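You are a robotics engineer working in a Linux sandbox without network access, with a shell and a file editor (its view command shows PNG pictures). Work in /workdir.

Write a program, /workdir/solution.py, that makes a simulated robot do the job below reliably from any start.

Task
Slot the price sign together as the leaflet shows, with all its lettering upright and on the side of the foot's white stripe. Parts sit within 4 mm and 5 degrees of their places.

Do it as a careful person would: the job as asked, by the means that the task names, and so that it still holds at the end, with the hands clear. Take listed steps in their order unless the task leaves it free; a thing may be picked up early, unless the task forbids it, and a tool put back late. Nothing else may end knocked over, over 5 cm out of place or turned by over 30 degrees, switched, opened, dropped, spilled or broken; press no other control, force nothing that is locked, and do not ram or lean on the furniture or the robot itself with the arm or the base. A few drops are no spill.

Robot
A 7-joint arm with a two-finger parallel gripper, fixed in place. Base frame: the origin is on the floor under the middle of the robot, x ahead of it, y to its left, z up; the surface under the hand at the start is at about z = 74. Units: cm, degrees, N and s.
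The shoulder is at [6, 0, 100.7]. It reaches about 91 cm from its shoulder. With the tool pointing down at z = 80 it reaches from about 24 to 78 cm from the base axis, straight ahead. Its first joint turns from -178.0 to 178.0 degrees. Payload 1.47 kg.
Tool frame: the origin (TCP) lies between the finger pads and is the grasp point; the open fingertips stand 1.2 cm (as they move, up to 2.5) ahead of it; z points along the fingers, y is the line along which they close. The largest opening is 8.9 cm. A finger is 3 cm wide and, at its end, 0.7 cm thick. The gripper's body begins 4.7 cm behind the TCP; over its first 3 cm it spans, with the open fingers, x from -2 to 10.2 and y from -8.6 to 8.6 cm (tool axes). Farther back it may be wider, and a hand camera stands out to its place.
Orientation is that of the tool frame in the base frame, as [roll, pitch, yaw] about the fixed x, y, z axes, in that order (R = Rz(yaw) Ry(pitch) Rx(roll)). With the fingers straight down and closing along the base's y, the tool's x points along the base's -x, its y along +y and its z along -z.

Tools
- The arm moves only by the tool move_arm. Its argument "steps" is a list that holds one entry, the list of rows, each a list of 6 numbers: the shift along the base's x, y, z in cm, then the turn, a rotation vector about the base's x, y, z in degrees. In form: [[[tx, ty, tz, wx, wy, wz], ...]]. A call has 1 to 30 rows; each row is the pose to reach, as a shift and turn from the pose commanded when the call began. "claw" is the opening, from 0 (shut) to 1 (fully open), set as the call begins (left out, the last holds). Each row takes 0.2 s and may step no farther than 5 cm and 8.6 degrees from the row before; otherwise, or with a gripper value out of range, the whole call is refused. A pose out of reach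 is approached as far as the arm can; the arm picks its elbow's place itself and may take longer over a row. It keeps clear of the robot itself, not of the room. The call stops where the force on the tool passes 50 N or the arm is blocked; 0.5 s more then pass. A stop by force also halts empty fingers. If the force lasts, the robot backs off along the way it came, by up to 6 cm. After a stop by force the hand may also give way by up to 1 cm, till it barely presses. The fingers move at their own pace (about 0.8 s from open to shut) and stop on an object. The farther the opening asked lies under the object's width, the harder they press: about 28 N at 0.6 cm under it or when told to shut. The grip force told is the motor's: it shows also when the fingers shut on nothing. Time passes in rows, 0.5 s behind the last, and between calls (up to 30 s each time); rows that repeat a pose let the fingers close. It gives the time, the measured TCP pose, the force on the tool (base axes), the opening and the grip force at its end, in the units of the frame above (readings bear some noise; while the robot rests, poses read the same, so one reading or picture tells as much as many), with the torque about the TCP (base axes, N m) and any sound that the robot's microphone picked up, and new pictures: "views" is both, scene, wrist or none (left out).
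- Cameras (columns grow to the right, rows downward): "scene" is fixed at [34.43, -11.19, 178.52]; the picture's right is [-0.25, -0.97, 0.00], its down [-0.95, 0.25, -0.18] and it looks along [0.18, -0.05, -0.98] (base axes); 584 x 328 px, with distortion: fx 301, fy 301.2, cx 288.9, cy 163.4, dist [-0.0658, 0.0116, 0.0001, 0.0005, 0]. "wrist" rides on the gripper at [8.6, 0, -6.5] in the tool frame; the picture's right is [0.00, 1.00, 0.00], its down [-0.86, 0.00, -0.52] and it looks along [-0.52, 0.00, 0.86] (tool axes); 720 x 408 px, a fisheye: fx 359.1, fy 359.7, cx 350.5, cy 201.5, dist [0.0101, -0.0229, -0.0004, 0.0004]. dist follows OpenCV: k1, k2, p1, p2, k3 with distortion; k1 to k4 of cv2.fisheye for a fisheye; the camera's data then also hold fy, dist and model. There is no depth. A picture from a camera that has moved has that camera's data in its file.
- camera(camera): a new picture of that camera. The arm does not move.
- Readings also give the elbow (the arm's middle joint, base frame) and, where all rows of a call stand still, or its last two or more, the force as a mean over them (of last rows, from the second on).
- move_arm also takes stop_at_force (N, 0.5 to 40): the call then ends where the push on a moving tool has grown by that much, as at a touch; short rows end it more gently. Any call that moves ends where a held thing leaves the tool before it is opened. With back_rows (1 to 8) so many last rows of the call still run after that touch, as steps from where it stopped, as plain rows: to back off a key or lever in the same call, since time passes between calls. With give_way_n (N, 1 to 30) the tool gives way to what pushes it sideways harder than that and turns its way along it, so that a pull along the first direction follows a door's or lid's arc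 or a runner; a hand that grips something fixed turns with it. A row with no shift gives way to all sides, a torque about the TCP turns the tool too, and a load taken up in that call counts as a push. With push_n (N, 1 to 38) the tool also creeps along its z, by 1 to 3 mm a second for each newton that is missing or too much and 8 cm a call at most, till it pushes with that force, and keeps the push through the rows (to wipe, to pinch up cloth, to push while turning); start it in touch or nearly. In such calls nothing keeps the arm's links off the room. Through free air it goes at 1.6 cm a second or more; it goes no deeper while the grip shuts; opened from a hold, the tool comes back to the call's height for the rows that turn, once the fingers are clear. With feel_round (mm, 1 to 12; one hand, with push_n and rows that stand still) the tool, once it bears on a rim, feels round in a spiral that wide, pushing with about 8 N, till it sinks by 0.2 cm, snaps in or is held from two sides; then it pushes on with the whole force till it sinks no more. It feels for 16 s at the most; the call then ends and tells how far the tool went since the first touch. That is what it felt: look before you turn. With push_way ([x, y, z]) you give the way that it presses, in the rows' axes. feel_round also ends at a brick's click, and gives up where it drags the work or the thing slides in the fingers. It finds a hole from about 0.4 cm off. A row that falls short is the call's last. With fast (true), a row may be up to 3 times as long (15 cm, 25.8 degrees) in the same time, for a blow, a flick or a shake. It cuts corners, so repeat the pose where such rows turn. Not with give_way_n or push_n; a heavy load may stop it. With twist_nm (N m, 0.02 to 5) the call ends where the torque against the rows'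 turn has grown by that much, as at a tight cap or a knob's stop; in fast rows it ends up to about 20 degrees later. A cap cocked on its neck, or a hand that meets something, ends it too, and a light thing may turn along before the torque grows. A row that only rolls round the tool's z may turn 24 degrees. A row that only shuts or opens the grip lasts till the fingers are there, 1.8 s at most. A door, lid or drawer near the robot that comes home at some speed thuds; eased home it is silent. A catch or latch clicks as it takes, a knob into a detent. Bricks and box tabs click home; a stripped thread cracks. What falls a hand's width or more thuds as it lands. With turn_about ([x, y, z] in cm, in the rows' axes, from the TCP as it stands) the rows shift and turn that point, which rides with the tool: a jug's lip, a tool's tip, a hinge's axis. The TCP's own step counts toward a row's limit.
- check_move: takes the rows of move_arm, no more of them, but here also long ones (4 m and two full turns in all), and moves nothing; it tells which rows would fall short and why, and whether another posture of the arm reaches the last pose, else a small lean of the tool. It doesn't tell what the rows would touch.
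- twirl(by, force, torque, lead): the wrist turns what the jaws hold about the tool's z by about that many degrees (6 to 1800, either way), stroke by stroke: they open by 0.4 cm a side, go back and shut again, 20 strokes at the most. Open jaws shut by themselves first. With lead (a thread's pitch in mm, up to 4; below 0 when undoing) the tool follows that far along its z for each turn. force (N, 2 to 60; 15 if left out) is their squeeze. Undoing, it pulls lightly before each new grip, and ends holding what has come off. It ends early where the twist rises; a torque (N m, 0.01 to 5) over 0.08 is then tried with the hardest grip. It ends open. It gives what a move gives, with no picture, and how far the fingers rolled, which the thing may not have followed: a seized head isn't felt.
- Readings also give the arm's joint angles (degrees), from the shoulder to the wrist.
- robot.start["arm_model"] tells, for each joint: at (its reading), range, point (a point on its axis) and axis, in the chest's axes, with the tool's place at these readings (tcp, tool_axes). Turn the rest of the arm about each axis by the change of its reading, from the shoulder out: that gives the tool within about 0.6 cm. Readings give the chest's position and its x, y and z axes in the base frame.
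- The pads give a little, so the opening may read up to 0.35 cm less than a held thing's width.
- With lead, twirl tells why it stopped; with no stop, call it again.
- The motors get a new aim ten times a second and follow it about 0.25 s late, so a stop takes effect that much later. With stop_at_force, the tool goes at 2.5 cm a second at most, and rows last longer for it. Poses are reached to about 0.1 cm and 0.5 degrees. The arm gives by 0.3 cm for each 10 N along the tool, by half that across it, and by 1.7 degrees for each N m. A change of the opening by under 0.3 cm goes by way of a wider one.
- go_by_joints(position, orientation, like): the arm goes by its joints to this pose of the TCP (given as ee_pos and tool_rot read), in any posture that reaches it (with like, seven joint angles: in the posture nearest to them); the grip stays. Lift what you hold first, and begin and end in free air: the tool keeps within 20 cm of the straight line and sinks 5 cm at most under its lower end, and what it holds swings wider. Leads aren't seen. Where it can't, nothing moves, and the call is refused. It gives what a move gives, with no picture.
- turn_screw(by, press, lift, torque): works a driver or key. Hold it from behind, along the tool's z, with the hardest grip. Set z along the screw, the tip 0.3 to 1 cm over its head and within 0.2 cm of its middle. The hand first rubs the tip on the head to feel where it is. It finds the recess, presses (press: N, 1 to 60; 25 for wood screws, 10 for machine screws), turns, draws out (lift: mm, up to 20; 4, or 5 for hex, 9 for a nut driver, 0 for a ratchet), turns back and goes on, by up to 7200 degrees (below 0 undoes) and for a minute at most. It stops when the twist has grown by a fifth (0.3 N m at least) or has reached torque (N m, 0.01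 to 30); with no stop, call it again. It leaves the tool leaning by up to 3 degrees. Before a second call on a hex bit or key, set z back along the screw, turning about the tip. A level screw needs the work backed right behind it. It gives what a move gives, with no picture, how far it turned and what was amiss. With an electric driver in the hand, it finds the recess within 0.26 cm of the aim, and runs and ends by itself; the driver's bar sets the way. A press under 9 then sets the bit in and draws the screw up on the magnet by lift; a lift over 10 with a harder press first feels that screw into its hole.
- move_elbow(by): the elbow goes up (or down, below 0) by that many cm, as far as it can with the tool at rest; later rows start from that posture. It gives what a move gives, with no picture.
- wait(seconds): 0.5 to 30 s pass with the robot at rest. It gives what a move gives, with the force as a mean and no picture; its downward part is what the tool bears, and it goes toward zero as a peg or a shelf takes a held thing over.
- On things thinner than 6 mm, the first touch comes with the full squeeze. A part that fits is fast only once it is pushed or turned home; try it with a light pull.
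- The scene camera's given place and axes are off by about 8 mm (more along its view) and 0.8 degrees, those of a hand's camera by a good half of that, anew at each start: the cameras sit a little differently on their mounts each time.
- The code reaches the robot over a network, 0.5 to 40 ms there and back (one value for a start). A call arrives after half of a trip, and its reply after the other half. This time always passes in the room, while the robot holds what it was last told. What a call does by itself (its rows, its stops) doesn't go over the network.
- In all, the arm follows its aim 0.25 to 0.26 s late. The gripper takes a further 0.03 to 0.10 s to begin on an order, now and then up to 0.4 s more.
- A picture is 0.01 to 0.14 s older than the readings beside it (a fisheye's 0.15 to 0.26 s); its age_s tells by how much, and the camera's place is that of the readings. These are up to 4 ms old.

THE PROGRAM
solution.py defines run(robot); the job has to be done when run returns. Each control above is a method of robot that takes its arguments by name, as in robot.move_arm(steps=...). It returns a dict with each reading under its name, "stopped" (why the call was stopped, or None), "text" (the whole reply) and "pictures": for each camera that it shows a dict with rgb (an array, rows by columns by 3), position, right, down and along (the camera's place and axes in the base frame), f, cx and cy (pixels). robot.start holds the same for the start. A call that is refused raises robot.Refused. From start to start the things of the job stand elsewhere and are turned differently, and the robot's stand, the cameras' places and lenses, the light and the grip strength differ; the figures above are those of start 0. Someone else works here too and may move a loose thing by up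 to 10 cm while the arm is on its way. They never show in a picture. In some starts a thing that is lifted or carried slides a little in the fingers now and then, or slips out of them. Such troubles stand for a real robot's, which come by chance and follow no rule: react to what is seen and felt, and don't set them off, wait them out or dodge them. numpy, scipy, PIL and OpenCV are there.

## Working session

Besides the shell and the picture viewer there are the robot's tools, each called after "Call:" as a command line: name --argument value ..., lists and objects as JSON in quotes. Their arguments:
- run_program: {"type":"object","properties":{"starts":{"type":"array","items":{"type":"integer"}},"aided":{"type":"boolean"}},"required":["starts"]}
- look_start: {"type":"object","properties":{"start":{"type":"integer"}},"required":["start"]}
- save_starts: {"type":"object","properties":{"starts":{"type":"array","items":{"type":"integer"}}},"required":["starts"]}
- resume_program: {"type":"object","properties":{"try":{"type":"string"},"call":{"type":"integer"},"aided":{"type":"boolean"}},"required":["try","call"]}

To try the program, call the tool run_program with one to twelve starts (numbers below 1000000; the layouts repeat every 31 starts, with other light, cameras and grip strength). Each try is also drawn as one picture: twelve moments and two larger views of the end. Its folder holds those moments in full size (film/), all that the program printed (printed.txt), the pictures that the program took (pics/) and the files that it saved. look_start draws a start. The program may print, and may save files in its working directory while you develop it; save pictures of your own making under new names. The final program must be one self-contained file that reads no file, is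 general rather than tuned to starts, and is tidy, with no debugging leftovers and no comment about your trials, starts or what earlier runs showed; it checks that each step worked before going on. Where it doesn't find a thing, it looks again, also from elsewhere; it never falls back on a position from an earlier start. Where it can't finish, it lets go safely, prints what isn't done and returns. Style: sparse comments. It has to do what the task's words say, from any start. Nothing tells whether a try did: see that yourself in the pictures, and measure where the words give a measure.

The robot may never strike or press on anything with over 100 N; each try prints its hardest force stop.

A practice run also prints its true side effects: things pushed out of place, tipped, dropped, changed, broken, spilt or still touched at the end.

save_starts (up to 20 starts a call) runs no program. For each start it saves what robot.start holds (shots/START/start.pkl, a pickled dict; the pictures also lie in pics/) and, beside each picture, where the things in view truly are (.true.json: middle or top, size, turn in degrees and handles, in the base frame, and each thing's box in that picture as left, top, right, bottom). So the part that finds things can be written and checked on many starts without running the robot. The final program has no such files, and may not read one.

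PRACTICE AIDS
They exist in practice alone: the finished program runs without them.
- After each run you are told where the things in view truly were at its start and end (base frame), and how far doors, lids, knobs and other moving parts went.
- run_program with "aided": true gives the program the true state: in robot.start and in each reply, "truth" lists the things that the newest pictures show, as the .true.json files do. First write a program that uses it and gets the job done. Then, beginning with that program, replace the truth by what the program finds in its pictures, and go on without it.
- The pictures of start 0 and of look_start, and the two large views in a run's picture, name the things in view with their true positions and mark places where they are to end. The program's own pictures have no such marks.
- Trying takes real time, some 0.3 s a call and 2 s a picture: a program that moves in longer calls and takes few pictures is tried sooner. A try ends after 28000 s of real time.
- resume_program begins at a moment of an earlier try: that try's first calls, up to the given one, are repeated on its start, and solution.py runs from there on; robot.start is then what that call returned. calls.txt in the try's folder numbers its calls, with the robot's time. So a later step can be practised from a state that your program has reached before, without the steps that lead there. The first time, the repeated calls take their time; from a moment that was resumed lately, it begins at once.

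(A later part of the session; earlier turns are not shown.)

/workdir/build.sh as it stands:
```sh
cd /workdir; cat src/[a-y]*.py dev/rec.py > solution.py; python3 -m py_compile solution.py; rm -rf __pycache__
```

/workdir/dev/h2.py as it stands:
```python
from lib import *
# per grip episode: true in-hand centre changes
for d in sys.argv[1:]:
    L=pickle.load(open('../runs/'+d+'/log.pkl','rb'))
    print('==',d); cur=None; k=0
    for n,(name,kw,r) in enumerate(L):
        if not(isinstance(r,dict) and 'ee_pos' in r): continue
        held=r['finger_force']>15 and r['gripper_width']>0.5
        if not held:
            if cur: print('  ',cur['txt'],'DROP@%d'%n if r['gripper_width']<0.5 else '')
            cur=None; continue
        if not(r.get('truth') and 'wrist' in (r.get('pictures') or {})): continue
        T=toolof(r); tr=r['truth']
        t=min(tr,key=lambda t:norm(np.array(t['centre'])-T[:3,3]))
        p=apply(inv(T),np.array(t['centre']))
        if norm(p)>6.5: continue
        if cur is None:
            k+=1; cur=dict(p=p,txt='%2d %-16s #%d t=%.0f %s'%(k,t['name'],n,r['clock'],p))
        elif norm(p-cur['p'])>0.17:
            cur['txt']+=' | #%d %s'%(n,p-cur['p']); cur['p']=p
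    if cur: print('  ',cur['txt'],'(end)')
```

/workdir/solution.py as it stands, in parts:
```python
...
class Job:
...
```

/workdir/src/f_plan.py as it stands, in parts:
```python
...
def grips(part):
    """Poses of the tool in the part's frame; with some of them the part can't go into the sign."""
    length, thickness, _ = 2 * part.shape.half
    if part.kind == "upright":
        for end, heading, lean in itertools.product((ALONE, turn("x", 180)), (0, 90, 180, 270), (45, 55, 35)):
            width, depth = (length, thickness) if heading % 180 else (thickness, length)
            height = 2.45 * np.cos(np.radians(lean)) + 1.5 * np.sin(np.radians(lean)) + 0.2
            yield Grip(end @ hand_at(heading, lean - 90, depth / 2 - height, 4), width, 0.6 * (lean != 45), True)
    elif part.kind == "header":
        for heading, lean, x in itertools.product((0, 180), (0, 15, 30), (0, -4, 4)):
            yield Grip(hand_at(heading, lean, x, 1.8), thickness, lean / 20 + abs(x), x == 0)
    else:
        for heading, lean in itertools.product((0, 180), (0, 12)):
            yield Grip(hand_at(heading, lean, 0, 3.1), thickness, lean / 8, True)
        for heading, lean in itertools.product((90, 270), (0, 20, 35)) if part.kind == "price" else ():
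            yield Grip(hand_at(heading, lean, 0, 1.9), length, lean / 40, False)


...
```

View /workdir/v/a.png

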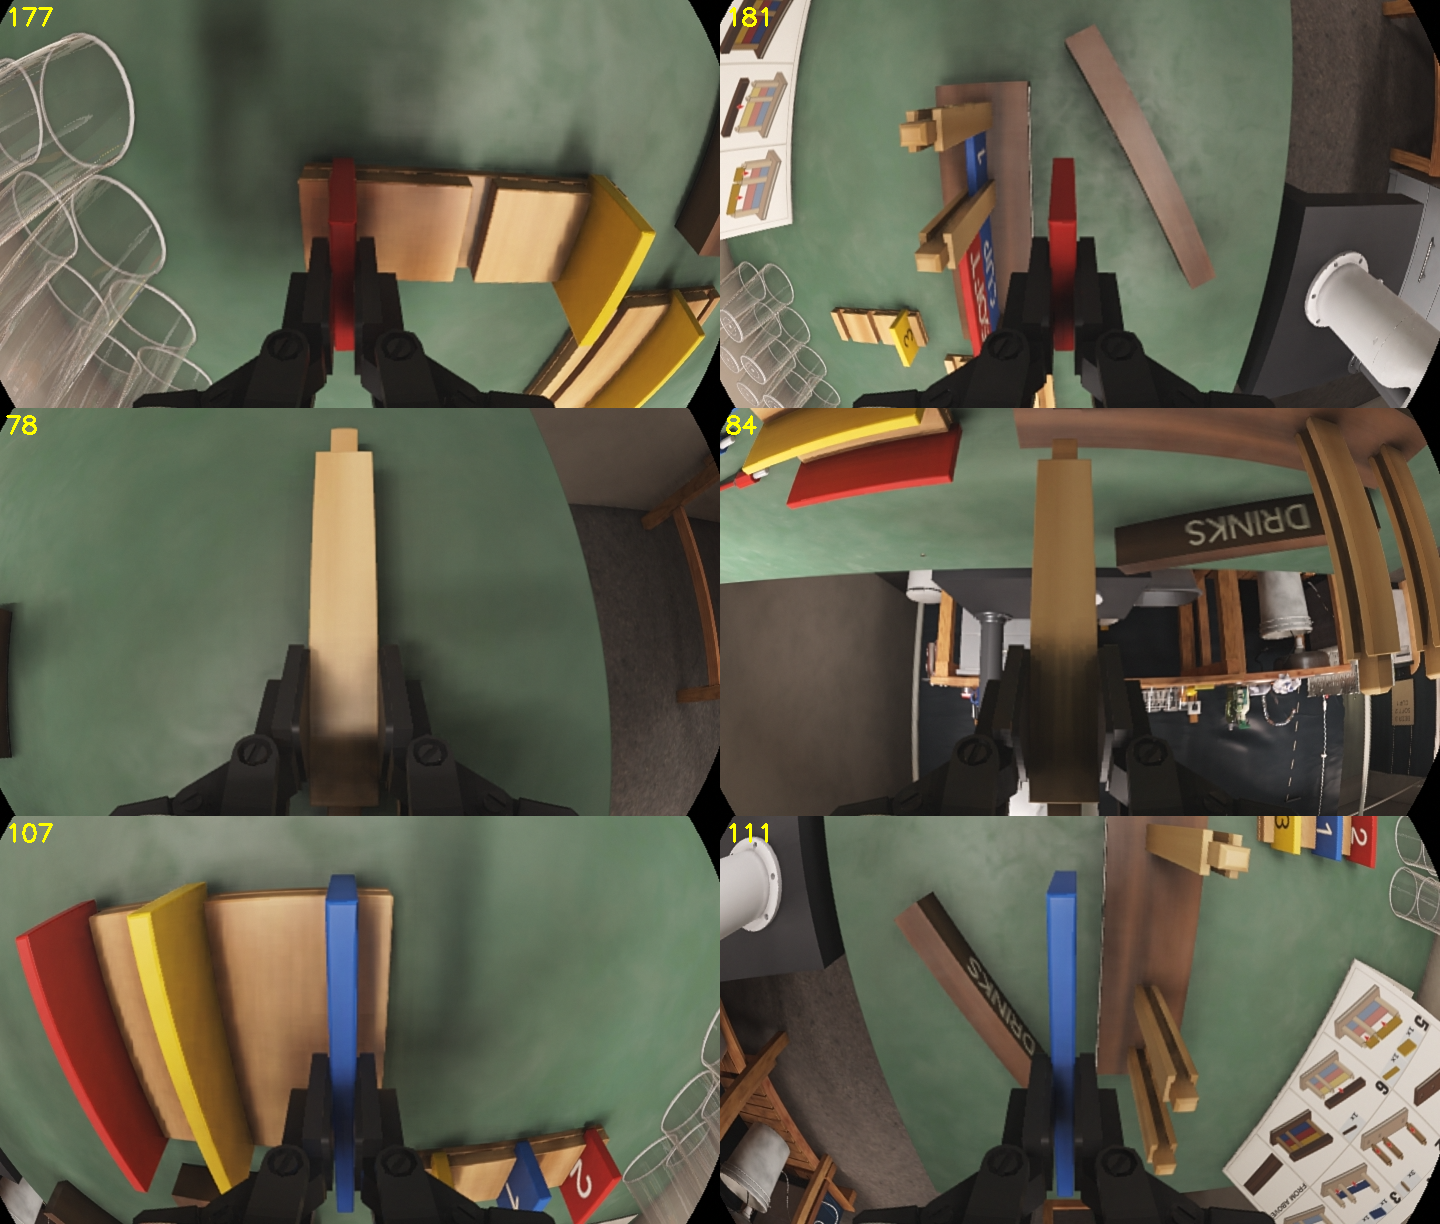

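```bash
cd /workdir && cp -r src src_014 && sed -i 's/depth \/ 2 - height, 4), width/depth \/ 2 - height, 0.7), width/' src/f_plan.py && sh build.sh && cat >> solution.py <<'EOF'


_init = Job.__init__
def _short(self, robot):
    _init(self, robot); self.steps = self.steps[:3]
Job.__init__ = _short
EOF
grep -n "0.7), width" solution.py
```

```text
805:            yield Grip(end @ hand_at(heading, lean - 90, depth / 2 - height, 0.7), width, 0.6 * (lean != 45), True)
```

Call:
run_program --starts '[3,9,10,11,13,8]' --aided true

```text
start 3: the program ran to its end; ended at 222 s after 102 calls; force stops 0; side effects: blue line b was pushed out of place; red line b was pushed out of place; picture: runs/015_start3/film.png
truly, at the start (base frame, cm): sign foot middle [63.2, -20.8, 75.4], turned -91.0 degrees; grooved upright middle [52.1, -40.5, 75.1], turned -86.0 degrees; grooved upright middle [58.2, -46.6, 75.1], turned -89.0 degrees; grooved upright middle [53.3, -54.7, 75.1], turned -96.0 degrees; blue name slat middle [48.4, 0.6, 76.9], turned -89.0 degrees; red name slat middle [37.4, 0.5, 76.9], turned -89.0 degrees; yellow name slat middle [42.9, 0.6, 76.9], turned -89.0 degrees; blue price slat middle [63.6, 4.6, 76.9], turned -96.0 degrees; red price slat middle [69.1, 4.0, 76.9], turned -96.0 degrees; yellow price slat middle [58.1, 5.2, 76.9], turned -96.0 degrees; header rail middle [45.8, -21.9, 76.2], turned -58.0 degrees; name slat rest middle [42.9, 0.6, 74.8], turned -89.0 degrees
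truly, at the end (base frame, cm): sign foot middle [63.2, -20.8, 75.4], turned -91.0 degrees; grooved upright middle [63.2, -24.8, 83.8], turned 89.0 degrees; grooved upright middle [63.1, -32.3, 83.8], turned 90.0 degrees; grooved upright middle [57.9, 27.1, 75.2], turned 73.0 degrees; blue name slat middle [48.4, 0.6, 76.9], turned -89.0 degrees; red name slat middle [37.4, 0.5, 76.9], turned -89.0 degrees; yellow name slat middle [42.9, 0.6, 76.9], turned -89.0 degrees; blue price slat middle [63.5, 4.6, 76.9], turned -96.0 degrees; red price slat middle [69.1, 4.0, 76.9], turned -96.0 degrees; yellow price slat middle [58.3, 3.4, 76.9], turned -96.0 degrees; header rail middle [45.8, -21.9, 76.2], turned -58.0 degrees; price sign leaflet middle [82.3, -41.3, 87.3], turned -93.0 degrees; price slat rest middle [63.6, 4.6, 74.8], turned -96.0 degrees; name slat rest middle [42.9, 0.6, 74.8], turned -89.0 degrees; plastic cup middle [91.5, -6.0, 80.4], turned 90.0 degrees
Trouble: a pose is out of reach 170.7
Trouble: a pose is out of reach 187.8
Trouble: a pose is out of reach 210.4
Trouble: the arm was stopped: the held thing left the tool; the commanded pose is now the measured one 221.7
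calls 103 real 327 cpu 58

start 9: the program ran to its end; ended at 357 s after 142 calls; force stops 0; side effects: sign post is still touched; picture: runs/015_start9/film.png
truly, at the start (base frame, cm): sign foot middle [66.2, -18.5, 75.4], turned -101.0 degrees; grooved upright middle [51.6, -37.9, 75.1], turned -83.0 degrees; grooved upright middle [55.3, -45.4, 75.1], turned -98.0 degrees; grooved upright middle [57.2, -55.4, 75.1], turned -114.0 degrees; blue name slat middle [54.6, 4.5, 76.9], turned -94.0 degrees; red name slat middle [43.7, 5.4, 76.9], turned -94.0 degrees; yellow name slat middle [49.1, 5.0, 76.9], turned -94.0 degrees; blue price slat middle [68.5, 5.1, 76.9], turned -91.0 degrees; red price slat middle [73.9, 5.0, 76.9], turned -91.0 degrees; yellow price slat middle [63.0, 5.2, 76.9], turned -91.0 degrees; header rail middle [37.8, -22.8, 76.2], turned 154.0 degrees; name slat rest middle [49.1, 5.0, 74.8], turned -94.0 degrees; price slat rest middle [68.5, 5.1, 74.8], turned -91.0 degrees
truly, at the end (base frame, cm): sign foot middle [58.2, -17.7, 75.4], turned -102.0 degrees; grooved upright middle [38.0, -2.6, 100.9], turned -160.0 degrees; grooved upright middle [55.3, -45.4, 75.1], turned -98.0 degrees; grooved upright middle [57.2, -55.4, 75.1], turned -114.0 degrees; blue name slat middle [54.6, 4.5, 76.9], turned -94.0 degrees; red name slat middle [43.7, 5.4, 76.9], turned -94.0 degrees; yellow name slat middle [49.1, 5.0, 76.9], turned -94.0 degrees; blue price slat middle [68.5, 5.1, 76.9], turned -91.0 degrees; red price slat middle [73.9, 5.0, 76.9], turned -91.0 degrees; yellow price slat middle [63.0, 5.2, 76.9], turned -91.0 degrees; header rail middle [37.8, -22.8, 76.2], turned 154.0 degrees; name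 slat rest middle [49.1, 5.0, 74.8], turned -94.0 degrees; red line plug middle [50.0, 23.4, 74.8], turned -18.0 degrees; price slat rest middle [68.5, 5.1, 74.8], turned -91.0 degrees; blue line plug middle [55.4, 23.4, 74.8], turned -18.0 degrees
Trouble: a pose is out of reach 201.6
Trouble: a pose is out of reach 253.5
Trouble: a pose is out of reach 306.3
Trouble: a pose is out of reach 357.3
calls 143 real 579 cpu 144

start 10: the program ran to its end; ended at 258 s after 138 calls; force stops 0; side effects: none; picture: runs/015_start10/film.png
truly, at the start (base frame, cm): sign foot middle [65.4, -24.0, 75.4], turned -104.0 degrees; grooved upright middle [54.2, -45.4, 75.1], turned -90.0 degrees; grooved upright middle [60.9, -51.3, 75.1], turned -88.0 degrees; grooved upright middle [53.2, -57.4, 75.1], turned -94.0 degrees; blue name slat middle [52.4, 2.1, 76.9], turned -79.0 degrees; red name slat middle [41.6, 0.1, 76.9], turned -79.0 degrees; yellow name slat middle [47.0, 1.1, 76.9], turned -79.0 degrees; blue price slat middle [72.4, -1.6, 76.9], turned -112.0 degrees; red price slat middle [77.4, -3.7, 76.9], turned -112.0 degrees; yellow price slat middle [67.3, 0.5, 76.9], turned -112.0 degrees; header rail middle [37.8, -36.9, 76.2], turned -103.0 degrees; name slat rest middle [47.0, 1.1, 74.8], turned -79.0 degrees; red line plug middle [50.0, 18.4, 74.8], turned -18.0 degrees; blue line plug middle [55.4, 18.4, 74.8], turned -18.0 degrees; yellow line plug middle [60.8, 18.4, 74.8], turned -18.0 degrees; white line plug middle [66.2, 18.4, 74.8], turned -18.0 degrees
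truly, at the end (base frame, cm): sign foot middle [65.3, -24.0, 75.4], turned -104.0 degrees; grooved upright middle [64.3, -27.8, 83.8], turned 76.0 degrees; grooved upright middle [62.5, -35.2, 83.8], turned 76.0 degrees; grooved upright middle [68.1, -12.9, 83.8], turned 76.0 degrees; blue name slat middle [52.4, 2.1, 76.9], turned -79.0 degrees; red name slat middle [41.6, 0.1, 76.9], turned -79.0 degrees; yellow name slat middle [47.0, 1.1, 76.9], turned -79.0 degrees; blue price slat middle [72.4, -1.6, 76.9], turned -112.0 degrees; red price slat middle [77.4, -3.7, 76.9], turned -112.0 degrees; yellow price slat middle [67.3, 0.5, 76.9], turned -112.0 degrees; header rail middle [37.8, -36.9, 76.2], turned -103.0 degrees; price sign leaflet middle [85.7, -45.0, 87.3], turned -88.0 degrees; price slat rest middle [72.4, -1.6, 74.8], turned -112.0 degrees; name slat rest middle [47.0, 1.1, 74.8], turned -79.0 degrees; plastic cup middle [91.5, -11.0, 80.4], turned 90.0 degrees
done
calls 139 real 384 cpu 60

start 11: the program ran to its end; ended at 230 s after 116 calls; force stops 0; side effects: none; picture: runs/015_start11/film.png
truly, at the start (base frame, cm): sign foot middle [65.5, 2.8, 75.4], turned 49.0 degrees; grooved upright middle [55.7, -18.3, 75.1], turned -98.0 degrees; grooved upright middle [62.3, -25.5, 75.1], turned -102.0 degrees; grooved upright middle [66.8, -34.3, 75.1], turned -76.0 degrees; blue name slat middle [61.2, 31.8, 76.9], turned -80.0 degrees; red name slat middle [50.3, 29.9, 76.9], turned -80.0 degrees; yellow name slat middle [55.8, 30.9, 76.9], turned -80.0 degrees; blue price slat middle [73.3, 23.4, 76.9], turned -104.0 degrees; red price slat middle [78.6, 22.1, 76.9], turned -104.0 degrees; yellow price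 slat middle [68.0, 24.8, 76.9], turned -104.0 degrees; header rail middle [44.1, 5.3, 76.2], turned -89.0 degrees; red line plug middle [50.0, 43.4, 74.8], turned -18.0 degrees; name slat rest middle [55.8, 30.9, 74.8], turned -80.0 degrees; blue line plug middle [55.4, 43.4, 74.8], turned -18.0 degrees
truly, at the end (base frame, cm): sign foot middle [65.4, 2.8, 75.4], turned 49.0 degrees; grooved upright middle [68.0, 5.8, 83.8], turned 49.0 degrees; grooved upright middle [72.9, 11.5, 83.8], turned 49.0 degrees; grooved upright middle [57.9, -5.9, 83.8], turned 49.0 degrees; blue name slat middle [61.2, 31.8, 76.9], turned -80.0 degrees; red name slat middle [50.3, 29.9, 76.9], turned -80.0 degrees; yellow name slat middle [55.8, 30.9, 76.9], turned -80.0 degrees; blue price slat middle [73.3, 23.4, 76.9], turned -104.0 degrees; red price slat middle [78.6, 22.1, 76.9], turned -104.0 degrees; yellow price slat middle [68.0, 24.8, 76.9], turned -104.0 degrees; header rail middle [44.1, 5.3, 76.2], turned -89.0 degrees; price slat rest middle [73.3, 23.4, 74.8], turned -104.0 degrees; name slat rest middle [55.8, 30.9, 74.8], turned -80.0 degrees; plastic cup middle [91.5, 14.0, 80.4], turned 90.0 degrees; plastic cup middle [91.3, 21.7, 80.4], turned 130.0 degrees; plastic cup middle [91.1, 29.4, 80.4], turned 170.0 degrees
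FAULTS ['upright']
FAULTS ['upright']
done
calls 117 real 353 cpu 68

start 13: the program ran to its end; ended at 196 s after 92 calls; force stops 0; side effects: none; picture: runs/015_start13/film.png
truly, at the start (base frame, cm): sign foot middle [61.4, -17.5, 75.4], turned 92.0 degrees; grooved upright middle [63.5, -36.8, 75.1], turned -97.0 degrees; grooved upright middle [56.8, -44.5, 75.1], turned -80.0 degrees; grooved upright middle [52.6, -51.7, 75.1], turned -83.0 degrees; blue name slat middle [56.8, 7.4, 76.9], turned -92.0 degrees; red name slat middle [45.8, 7.7, 76.9], turned -92.0 degrees; yellow name slat middle [51.3, 7.5, 76.9], turned -92.0 degrees; blue price slat middle [68.8, 8.5, 76.9], turned -58.0 degrees; red price slat middle [73.5, 11.5, 76.9], turned -58.0 degrees; yellow price slat middle [64.2, 5.6, 76.9], turned -58.0 degrees; header rail middle [36.8, -17.8, 76.2], turned 50.0 degrees; name slat rest middle [51.3, 7.5, 74.8], turned -92.0 degrees
truly, at the end (base frame, cm): sign foot middle [61.4, -17.5, 75.4], turned 92.0 degrees; grooved upright middle [61.8, -28.9, 83.8], turned 92.0 degrees; grooved upright middle [61.3, -13.4, 83.8], turned 92.0 degrees; grooved upright middle [61.0, -6.0, 83.8], turned 92.0 degrees; blue name slat middle [56.8, 7.4, 76.9], turned -92.0 degrees; red name slat middle [45.8, 7.7, 76.9], turned -92.0 degrees; yellow name slat middle [51.3, 7.5, 76.9], turned -92.0 degrees; blue price slat middle [68.8, 8.5, 76.9], turned -58.0 degrees; red price slat middle [73.5, 11.5, 76.9], turned -58.0 degrees; yellow price slat middle [64.2, 5.6, 76.9], turned -58.0 degrees; header rail middle [36.8, -17.8, 76.2], turned 50.0 degrees; name slat rest middle [51.3, 7.5, 74.8], turned -92.0 degrees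; price sign leaflet middle [87.2, -35.6, 87.3], turned -88.0 degrees
done
calls 93 real 284 cpu 58

start 8: the program ran to its end; ended at 605 s after 172 calls; force stops 0; side effects: none; picture: runs/015_start8/film.png
truly, at the start (base frame, cm): sign foot middle [65.2, -7.6, 75.4], turned -69.0 degrees; grooved upright middle [62.8, -31.0, 75.1], turned -85.0 degrees; grooved upright middle [61.7, -37.1, 75.1], turned -92.0 degrees; grooved upright middle [62.6, -43.9, 75.1], turned -82.0 degrees; blue name slat middle [60.8, 21.6, 76.9], turned -79.0 degrees; red name slat middle [49.9, 19.6, 76.9], turned -79.0 degrees; yellow name slat middle [55.3, 20.6, 76.9], turned -79.0 degrees; blue price slat middle [77.1, 13.8, 76.9], turned -86.0 degrees; red price slat middle [82.6, 14.2, 76.9], turned -86.0 degrees; yellow price slat middle [71.6, 13.4, 76.9], turned -86.0 degrees; header rail middle [47.4, -13.7, 76.2], turned -111.0 degrees
truly, at the end (base frame, cm): sign foot middle [56.8, -10.4, 78.1], turned -42.0 degrees; grooved upright middle [61.6, -13.4, 85.7], turned 138.0 degrees; grooved upright middle [61.3, -25.9, 76.2], turned 58.0 degrees; grooved upright middle [62.6, -43.9, 75.1], turned -82.0 degrees; blue name slat middle [60.8, 21.6, 76.9], turned -79.0 degrees; red name slat middle [49.9, 19.6, 76.9], turned -79.0 degrees; yellow name slat middle [55.3, 20.6, 76.9], turned -79.0 degrees; blue price slat middle [77.1, 13.8, 76.9], turned -86.0 degrees; red price slat middle [82.6, 14.2, 76.9], turned -86.0 degrees; yellow price slat middle [71.6, 13.4, 76.9], turned -86.0 degrees; header rail middle [45.2, -13.9, 76.2], turned -97.0 degrees; price sign leaflet middle [89.4, -23.7, 87.3], turned -88.0 degrees
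Trouble: the foot is not to be found 264.1
Trouble: the foot is not to be found 375.4
Trouble: the foot is not to be found 489.1
Trouble: the arm was stopped: the held thing left the tool; the commanded pose is now the measured one 604.6
calls 173 real 1000 cpu 319
```

```bash
cd /workdir/dev && OMP_NUM_THREADS=1 python3 h2.py 015_start{3,9,10,11,13,8}; cd ../runs; grep -v "^survey\|^mount" 015_start8/trace.txt | sed -n 14,110p | cut -c1-200
```

```text
== 015_start3
    1 grooved upright  #24 t=82 [-0.89  0.03  1.95] | #28 [ 0.14 -0.07  0.2 ] 
    2 grooved upright  #51 t=124 [-0.83 -0.02  1.87] | #55 [-0.04 -0.03  0.29] 
    3 grooved upright  #78 t=168 [-0.8  -0.07  1.89] DROP@102
== 015_start9
    1 grooved upright  #26 t=88 [-0.86  0.07  1.9 ] | #30 [ 0.17 -0.04  0.38] | #50 [0.16 0.02 0.08] | #75 [-0.09 -0.02  0.21] | #77 [-0.09 -0.04  0.22] | #94 [-0.11 -0.02  0.2 ] | #115 [-0.15  0.05  0.07] | #117 [0.08 0.02 0.28] | #128 [-0.14 -0.01  0.17] | #138 [-0.16 -0.03  0.11] | #140 [-0.09  0.02  0.19] (end)
== 015_start10
    1 grooved upright  #23 t=85 [-0.89 -0.03  1.86] | #27 [ 0.22 -0.02  0.33] 
    2 grooved upright  #75 t=164 [-0.8   0.02  1.89] | #81 [-0.23 -0.06  0.17] 
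    3 grooved upright  #105 t=212 [-0.83  0.04  1.84] | #116 [0.19 0.02 0.22] | #128 [ 0.17 -0.09  0.1 ] 
== 015_start11
    1 grooved upright  #33 t=114 [-0.84 -0.02  1.84] 
    2 grooved upright  #67 t=158 [-0.84  0.01  1.88] 
    3 grooved upright  #98 t=204 [-0.9   0.04  1.83] 
== 015_start13
    1 grooved upright  #23 t=88 [-0.86  0.02  1.82] | #27 [ 0.3  -0.04  0.46] 
    2 grooved upright  #50 t=133 [-0.85  0.01  1.87] 
    3 grooved upright  #78 t=174 [-0.89  0.02  1.89] 
== 015_start8
    1 grooved upright  #25 t=87 [-0.98 -0.03  1.91] 
    2 grooved upright  #52 t=130 [-0.96 -0.05  1.8 ] | #66 [0.2  0.03 0.19] | #82 [-0.01  0.01  0.2 ] | #94 [-0.07  0.05  0.15] | #109 [-0.23 -0.05  0.25] | #113 [-0.02  0.04  0.16] | #140 [-0.16 -0.03  0.33] | #148 [-0.23  0.01  0.27] | #171 [-0.1  -0.06  0.16] DROP@172
   #14 59.0 move [63.97, -3.34, 85.21] [180.0, -31.0, -70.0] [16, 25, -13, 108, -36, 44, 101] F [0.19, 0.2, -0.56] w 8.88 PIC  
sign cost 0
plan upright 1.86 [ 0.   -0.71  0.71] [-0.    1.89 -0.7 ] [0. 0. 0.] 4.8 [-79.58  55.71  47.55 114.85 -13.15  -4.66 -48.62]
   #15 73.3 move [63.82, -3.47, 97.8] [179.9, -31.0, -69.8] [17, 15, -12, 101, -31, 59, 91] F [0.8, 0.4, -0.5] w 4.8   
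   #16 74.9 go_b [64.01, -8.28, 99.78] [175.1, -16.7, -46.8] [-13, 15, 12, 96, -20, 61, 54] F [-0.8, 0.7, 0.3] w 4.8   
   #17 76.3 go_b [64.24, -13.57, 99.65] [-177.0, -12.4, -26.1] [-42, 16, 33, 97, -11, 55, 20] F [-0.8, -0.2, -0.1] w 4.8   
   #18 77.7 go_b [64.59, -21.33, 99.93] [-170.6, -23.7, -10.0] [-69, 21, 51, 101, -3, 43, -12] F [0.3, 0.4, -0.5] w 4.8   
   #19 79.0 go_b [62.13, -31.05, 98.49] [179.8, -45.0, 5.6] [-96, 34, 70, 113, -4, 18, -41] F [0.1, 0.1, 0.1] w 4.8   
   #20 80.8 move [62.34, -31.05, 84.88] [179.9, -45.0, 5.5] [-84, 46, 54, 116, -10, 2, -45] F [0.03, 0.11, -0.07] w 4.8 PIC  
hover [-0.02 -0.03 -0.  ] 0.023713817461486007
   #21 81.8 move [62.12, -31.3, 80.8] [179.9, -45.0, 5.5] [-82, 51, 50, 116, -11, -1, -47] F [-0.1, 0.0, 0.7] w 4.8   
   #22 82.7 move [62.22, -31.07, 81.22] [179.9, -45.0, 5.5] [-82, 50, 51, 116, -11, -1, -47] F [-0.2, 0.3, -0.6] w 4.8   
   #23 83.6 move [62.11, -30.97, 81.21] [179.9, -45.0, 5.5] [-82, 50, 51, 116, -11, -1, -47] F [-0.3, 0.1, 1.1] w 4.8   
   #24 85.8 move [62.15, -31.09, 77.13] [179.9, -45.0, 5.5] [-79, 55, 47, 114, -12, -4, -48] F [0.5, 0.4, 0.6] w 4.8   
   #25 87.1 move [62.15, -31.09, 77.14] [179.9, -45.0, 5.5] [-79, 55, 47, 114, -12, -4, -48] F [0.13, -0.25, -0.2] w 2.39 PIC  
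held upright [ 0.02  0.03  0.02  0.11 -0.07 -0.13] 86 1.00 1.00 px 1.3
   #26 88.1 move [62.25, -30.98, 78.73] [179.9, -44.9, 5.5] [-80, 53, 48, 115, -12, -3, -48] F [0.1, -0.2, -0.9] w 2.39   
   #27 90.0 move [61.98, -30.88, 99.06] [179.9, -44.9, 5.5] [-98, 33, 71, 113, -5, 19, -41] F [-0.7, -0.5, -0.2] w 2.39   
   #28 91.6 go_b [60.46, -27.27, 102.86] [-157.8, -21.5, -38.9] [-79, 13, 52, 105, 12, 42, -3] F [0.5, -0.8, -0.4] w 2.39   
   #29 93.1 go_b [59.12, -22.44, 104.63] [-151.5, -1.2, -75.4] [-62, 3, 34, 108, 21, 47, 35] F [-0.3, 0.4, -0.9] w 2.39   
   #30 95.2 go_b [57.45, -14.81, 105.65] [-179.9, 44.8, -159.2] [-21, -9, -3, 125, 49, 39, 102] F [-0.5, 0.5, -0.1] w 2.39   
   #31 97.2 move [57.63, -14.97, 89.65] [-179.8, 45.1, -158.9] [-18, 6, -3, 131, 79, 29, 68] F [0.51, 0.08, -0.7] w 2.39 PIC  
held upright [-0.2  -0.    0.03 -0.02 -0.25 -0.03] 87 1.00 1.00 px 5.6
SLID (np.float64(0.20392269425395035), np.float64(0.2523638084088499))
sign [-0.06 -0.   -0.   -0.    0.   -0.02] 165 0.97 0.97
   #32 98.4 move [64.96, -11.95, 87.03] [-179.9, 44.9, -159.2] [-14, 19, 0, 119, 84, 24, 70] F [-1.0, -0.1, -0.5] w 2.39   
   #33 99.3 move [64.73, -12.07, 86.91] [-180.0, 44.9, -159.3] [-14, 19, 0, 119, 84, 24, 69] F [0.4, -0.4, -0.6] w 2.39   
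   #34 101.3 move [64.62, -12.09, 85.87] [-179.9, 45.1, -159.3] [-14, 20, 0, 119, 87, 24, 66] F [1.4, 0.7, -0.5] w 2.39  stopped in row 6: the force on the tool changed by as much as was asked; the co
lower [-0.09 -0.02  1.39] [ 1.4  0.7 -0.5] True
   #35 102.7 move [64.64, -12.15, 85.68] [179.9, 45.1, -159.4] [-14, 20, 0, 119, 87, 24, 66] F [0.23, 0.67, 0.27] w 2.39   
  push [0.23 0.67 0.27]
   #36 103.6 move [64.58, -12.13, 85.89] [-180.0, 45.1, -159.3] [-14, 20, 0, 119, 87, 24, 66] F [0.9, -0.2, -1.3] w 2.39   
   #37 104.4 move [64.53, -12.09, 85.19] [-179.8, 45.2, -159.2] [-15, 20, 0, 119, 88, 24, 64] F [2.6, 0.0, -0.5] w 2.39   
lower [-0.16 -0.03  0.71] [ 2.6  0.  -0.5] False
   #38 105.8 move [64.59, -12.08, 84.47] [-179.9, 45.0, -159.3] [-15, 21, 0, 118, 89, 23, 63] F [1.5, -0.2, 1.1] w 2.39  stopped in row 4: the force on the tool changed by as much as was asked; the co
lower [-0.14 -0.02 -0.01] [ 1.5 -0.2  1.1] True
   #39 107.0 move [64.49, -12.11, 84.49] [-179.9, 45.0, -159.3] [-15, 21, 0, 118, 89, 24, 63] F [0.05, 0.01, 0.16] w 4.42   
   #40 107.7 move [64.27, -12.05, 88.1] [-179.8, 45.0, -159.2] [-14, 16, 0, 120, 82, 24, 71] F [0.9, 0.0, -0.6] w 4.42   
   #41 109.8 move [64.11, -12.25, 98.87] [-180.0, 44.7, -159.2] [-12, 5, -4, 120, 59, 30, 95] F [0.2, 0.0, 0.8] w 8.85   
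   #42 111.5 go_b [57.6, -15.52, 102.95] [-179.9, 9.1, -133.9] [-11, 8, -9, 97, 10, 70, 110] F [0.0, -0.1, -0.1] w 8.85   
   #43 112.6 move [57.61, -15.55, 102.95] [-179.9, 9.0, -133.9] [-11, 8, -9, 97, 10, 70, 110] F [-0.19, -0.04, -0.13] w 8.85 PIC  
foot [65.18 -7.61 75.5 ] -69.4
inspect upright [-0.   -0.07  0.09  0.78  0.24  3.22] 244 0.91 1.00
sign cost 0
plan upright 0.92 [ 0.   -0.71  0.71] [-0.    1.89 -0.7 ] [0. 0. 0.] 4.8 [ -23.38   42.18  -16.44  101.29   99.27   31.98 -118.21]
   #44 120.1 go_b [61.15, -37.04, 97.91] [-179.9, -45.2, -1.5] [-16, 20, -25, 104, 66, 36, -85] F [0.1, -0.1, 0.6] w 8.85   
   #45 121.8 move [61.14, -37.18, 84.9] [-179.9, -45.2, -1.5] [-22, 32, -17, 104, 87, 32, -106] F [-0.04, -0.07, -0.62] w 4.85 PIC  
hover [-0.03 -0.03 -0.  ] 0.027366343615389227
   #46 122.7 move [61.16, -37.37, 81.18] [179.8, -45.2, -1.5] [-22, 37, -18, 102, 93, 32, -112] F [-1.0, -0.4, -0.3] w 4.85   
   #47 123.6 move [61.02, -36.86, 80.96] [-180.0, -44.9, -1.7] [-21, 37, -18, 103, 93, 31, -112] F [-1.2, 0.0, -0.3] w 4.85   
   #48 124.6 move [61.16, -37.0, 81.08] [-180.0, -44.9, -1.7] [-21, 37, -18, 103, 93, 31, -112] F [0.3, 0.3, -0.1] w 4.85   
   #49 126.7 move [61.07, -36.93, 77.13] [-180.0, -44.9, -1.7] [-23, 42, -16, 101, 99, 31, -118] F [0.1, -0.1, 0.2] w 4.85   
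   #50 127.6 move [61.12, -37.13, 77.16] [179.9, -44.9, -1.7] [-23, 42, -16, 101, 98, 32, -117] F [-0.2, 0.9, 0.2] w 4.85   
   #51 128.6 move [61.11, -37.02, 77.04] [-180.0, -44.9, -1.7] [-23, 42, -16, 101, 99, 32, -118] F [0.4, 0.1, 0.0] w 4.85   
   #52 129.9 move [61.11, -37.03, 77.05] [-180.0, -44.9, -1.7] [-23, 42, -16, 101, 99, 32, -118] F [0.07, -0.07, -0.06] w 2.37 PIC  
held upright [ 0.1  -0.01 -0.07  0.08 -1.31 -0.08] 69 1.00 1.00 px 0.9
   #53 130.9 move [61.18, -37.1, 78.56] [180.0, -44.8, -1.7] [-22, 40, -17, 101, 96, 31, -115] F [0.2, 0.2, -0.2] w 2.37   
   #54 132.9 move [60.89, -37.18, 98.98] [180.0, -44.8, -1.7] [-16, 19, -25, 103, 64, 37, -82] F [-0.4, 0.7, -0.6] w 2.37   
   #55 137.8 go_b [59.99, -21.79, 105.59] [-179.8, 45.3, -159.5] [-20, 1, -10, 113, 51, 46, 96] F [0.1, -0.1, -0.4] w 2.37   
   #56 139.7 move [60.15, -22.11, 89.28] [-179.9, 45.2, -159.5] [-25, 15, -3, 120, 73, 35, 70] F [0.11, -0.1, -0.75] w 2.37 PIC  
held upright [-0.49  0.03  0.28  0.11  5.27 -0.13] 84 0.97 1.00 px 5.4
SLID (np.float64(0.5630599285639496), np.float64(5.2731899498400985))
sign [-0.06  0.    0.   -0.   -0.   -0.03] 313 0.95 0.96
   #57 141.0 move [66.9, -19.5, 86.79] [179.6, 50.5, -159.6] [-24, 26, 0, 110, 85, 33, 63] F [0.6, 0.5, -0.4] w 2.37   
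   #58 141.9 move [66.98, -19.23, 86.74] [179.6, 50.5, -159.6] [-24, 26, 0, 110, 85, 32, 63] F [-0.4, 0.2, 0.1] w 2.37   
   #59 142.8 move [66.97, -19.25, 86.64] [179.6, 50.5, -159.6] [-24, 26, 0, 110, 85, 32, 63] F [-0.2, -0.2, -0.4] w 2.37   
   #60 143.8 move [67.0, -19.23, 86.75] [179.6, 50.5, -159.6] [-24, 26, 0, 110, 85, 32, 63] F [-0.6, -0.1, -0.2] w 2.37   
   #61 144.7 move [66.88, -19.27, 86.73] [179.6, 50.5, -159.6] [-24, 26, 0, 110, 85, 32, 63] F [-0.6, 0.6, -0.2] w 2.37   
   #62 146.2 move [66.98, -19.28, 86.33] [179.7, 50.5, -159.6] [-24, 26, 0, 110, 86, 32, 62] F [0.3, -0.2, -0.4] w 2.37  stopped in row 5: the force on the tool changed by as much as was asked; the co
lower [0.05 0.   2.11] [ 0.3 -0.2 -0.4] True
   #63 147.5 move [66.93, -19.31, 86.3] [179.7, 50.8, -159.6] [-24, 26, 0, 110, 86, 32, 61] F [-0.64, -0.01, 3.88] w 2.37   
  push [-0.64 -0.01  3.88]
   #64 148.5 move [66.93, -19.31, 86.3] [179.7, 50.8, -159.6] [-24, 26, 0, 110, 86, 32, 61] F [-0.5, 1.5, 3.6] w 2.37   
   #65 149.5 move [66.91, -19.28, 86.3] [179.7, 50.8, -159.7] [-24, 26, 0, 110, 86, 32, 61] F [0.4, 0.3, 1.1] w 2.37  stopped in row 1: the force on the tool changed by as much as was asked; the comma
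lower [0.02 0.01 2.1 ] [0.4 0.3 1.1] True
   #66 150.6 move [66.8, -19.29, 86.17] [179.7, 50.7, -159.7] [-24, 26, 0, 110, 87, 32, 61] F [-1.39, -0.48, 2.77] w 2.37 PIC  
  push [-1.39 -0.48  2.77]
   #67 151.6 move [66.77, -19.27, 86.14] [179.9, 50.6, -159.6] [-24, 26, 0, 110, 87, 32, 61] F [-0.1, -1.3, 1.1] w 2.37   
held upright [ -0.08  -0.    -0.03  -0.22 -10.14   0.14] 80 0.99 1.00 px 4.5
SLID (np.float64(0.24011187318226535), np.float64(2.1567086707765926))
   #68 152.8 move [66.75, -19.2, 86.07] [179.8, 50.6, -159.5] [-24, 26, 0, 110, 87, 32, 61] F [-0.3, 0.1, -1.0] w 2.37  stopped in row 1: the force on the tool changed by as much as was asked; the com
lower [0.09 0.22 1.63] [-0.3  0.1 -1. ] True
   #69 154.1 move [66.73, -19.24, 86.03] [179.8, 50.6, -159.5] [-24, 26, 0, 110, 87, 32, 61] F [-1.41, -0.09, 2.58] w 2.37   
  push [-1.41 -0.09  2.58]
   #70 155.0 move [66.69, -19.26, 86.02] [179.9, 50.6, -159.4] [-24, 26, 0, 110, 87, 32, 61] F [0.6, -0.7, 0.5] w 2.37   
   #71 156.0 move [66.67, -19.3, 85.93] [180.0, 50.4, -159.4] [-24, 26, 0, 110, 87, 32, 61] F [0.0, -1.3, 0.1] w 2.37  stopped in row 1: the force on the tool changed by as much as was asked; the comm
lower [-0.01  0.08  1.48] [ 0.  -1.3  0.1] True
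   #72 157.3 move [66.66, -19.33, 85.92] [179.9, 50.6, -159.4] [-24, 26, 0, 110, 87, 32, 60] F [-1.43, -0.25, 2.73] w 2.37   
  push [-1.43 -0.25  2.73]
   #73 158.2 move [66.57, -19.34, 85.8] [180.0, 50.6, -159.4] [-24, 26, 0, 110, 87, 32, 60] F [0.2, -1.1, 0.2] w 2.37   
   #74 159.0 move [66.6, -19.36, 85.23] [180.0, 50.6, -159.4] [-24, 27, 0, 110, 88, 32, 59] F [0.0, -0.5, 1.8] w 2.37   
lower [-0.05  0.03  0.79] [ 0.  -0.5  1.8] False
   #75 160.1 move [66.58, -19.32, 85.1] [-179.8, 50.5, -159.3] [-24, 27, 0, 110, 88, 32, 59] F [0.8, -1.4, -0.2] w 2.37  stopped in row 3: the force on the tool changed by as much as was asked; the co
lower [-0.08  0.05  0.65] [ 0.8 -1.4 -0.2] True
   #76 161.5 move [66.57, -19.31, 85.08] [-179.7, 50.5, -159.2] [-24, 27, 0, 110, 88, 32, 59] F [-0.62, -1.29, 2.43] w 2.37   
  push [-0.62 -1.29  2.43]
   #77 162.4 move [66.54, -19.32, 85.07] [-179.7, 50.7, -159.2] [-24, 27, 0, 110, 89, 32, 58] F [2.7, -1.4, -0.5] w 2.37   
```

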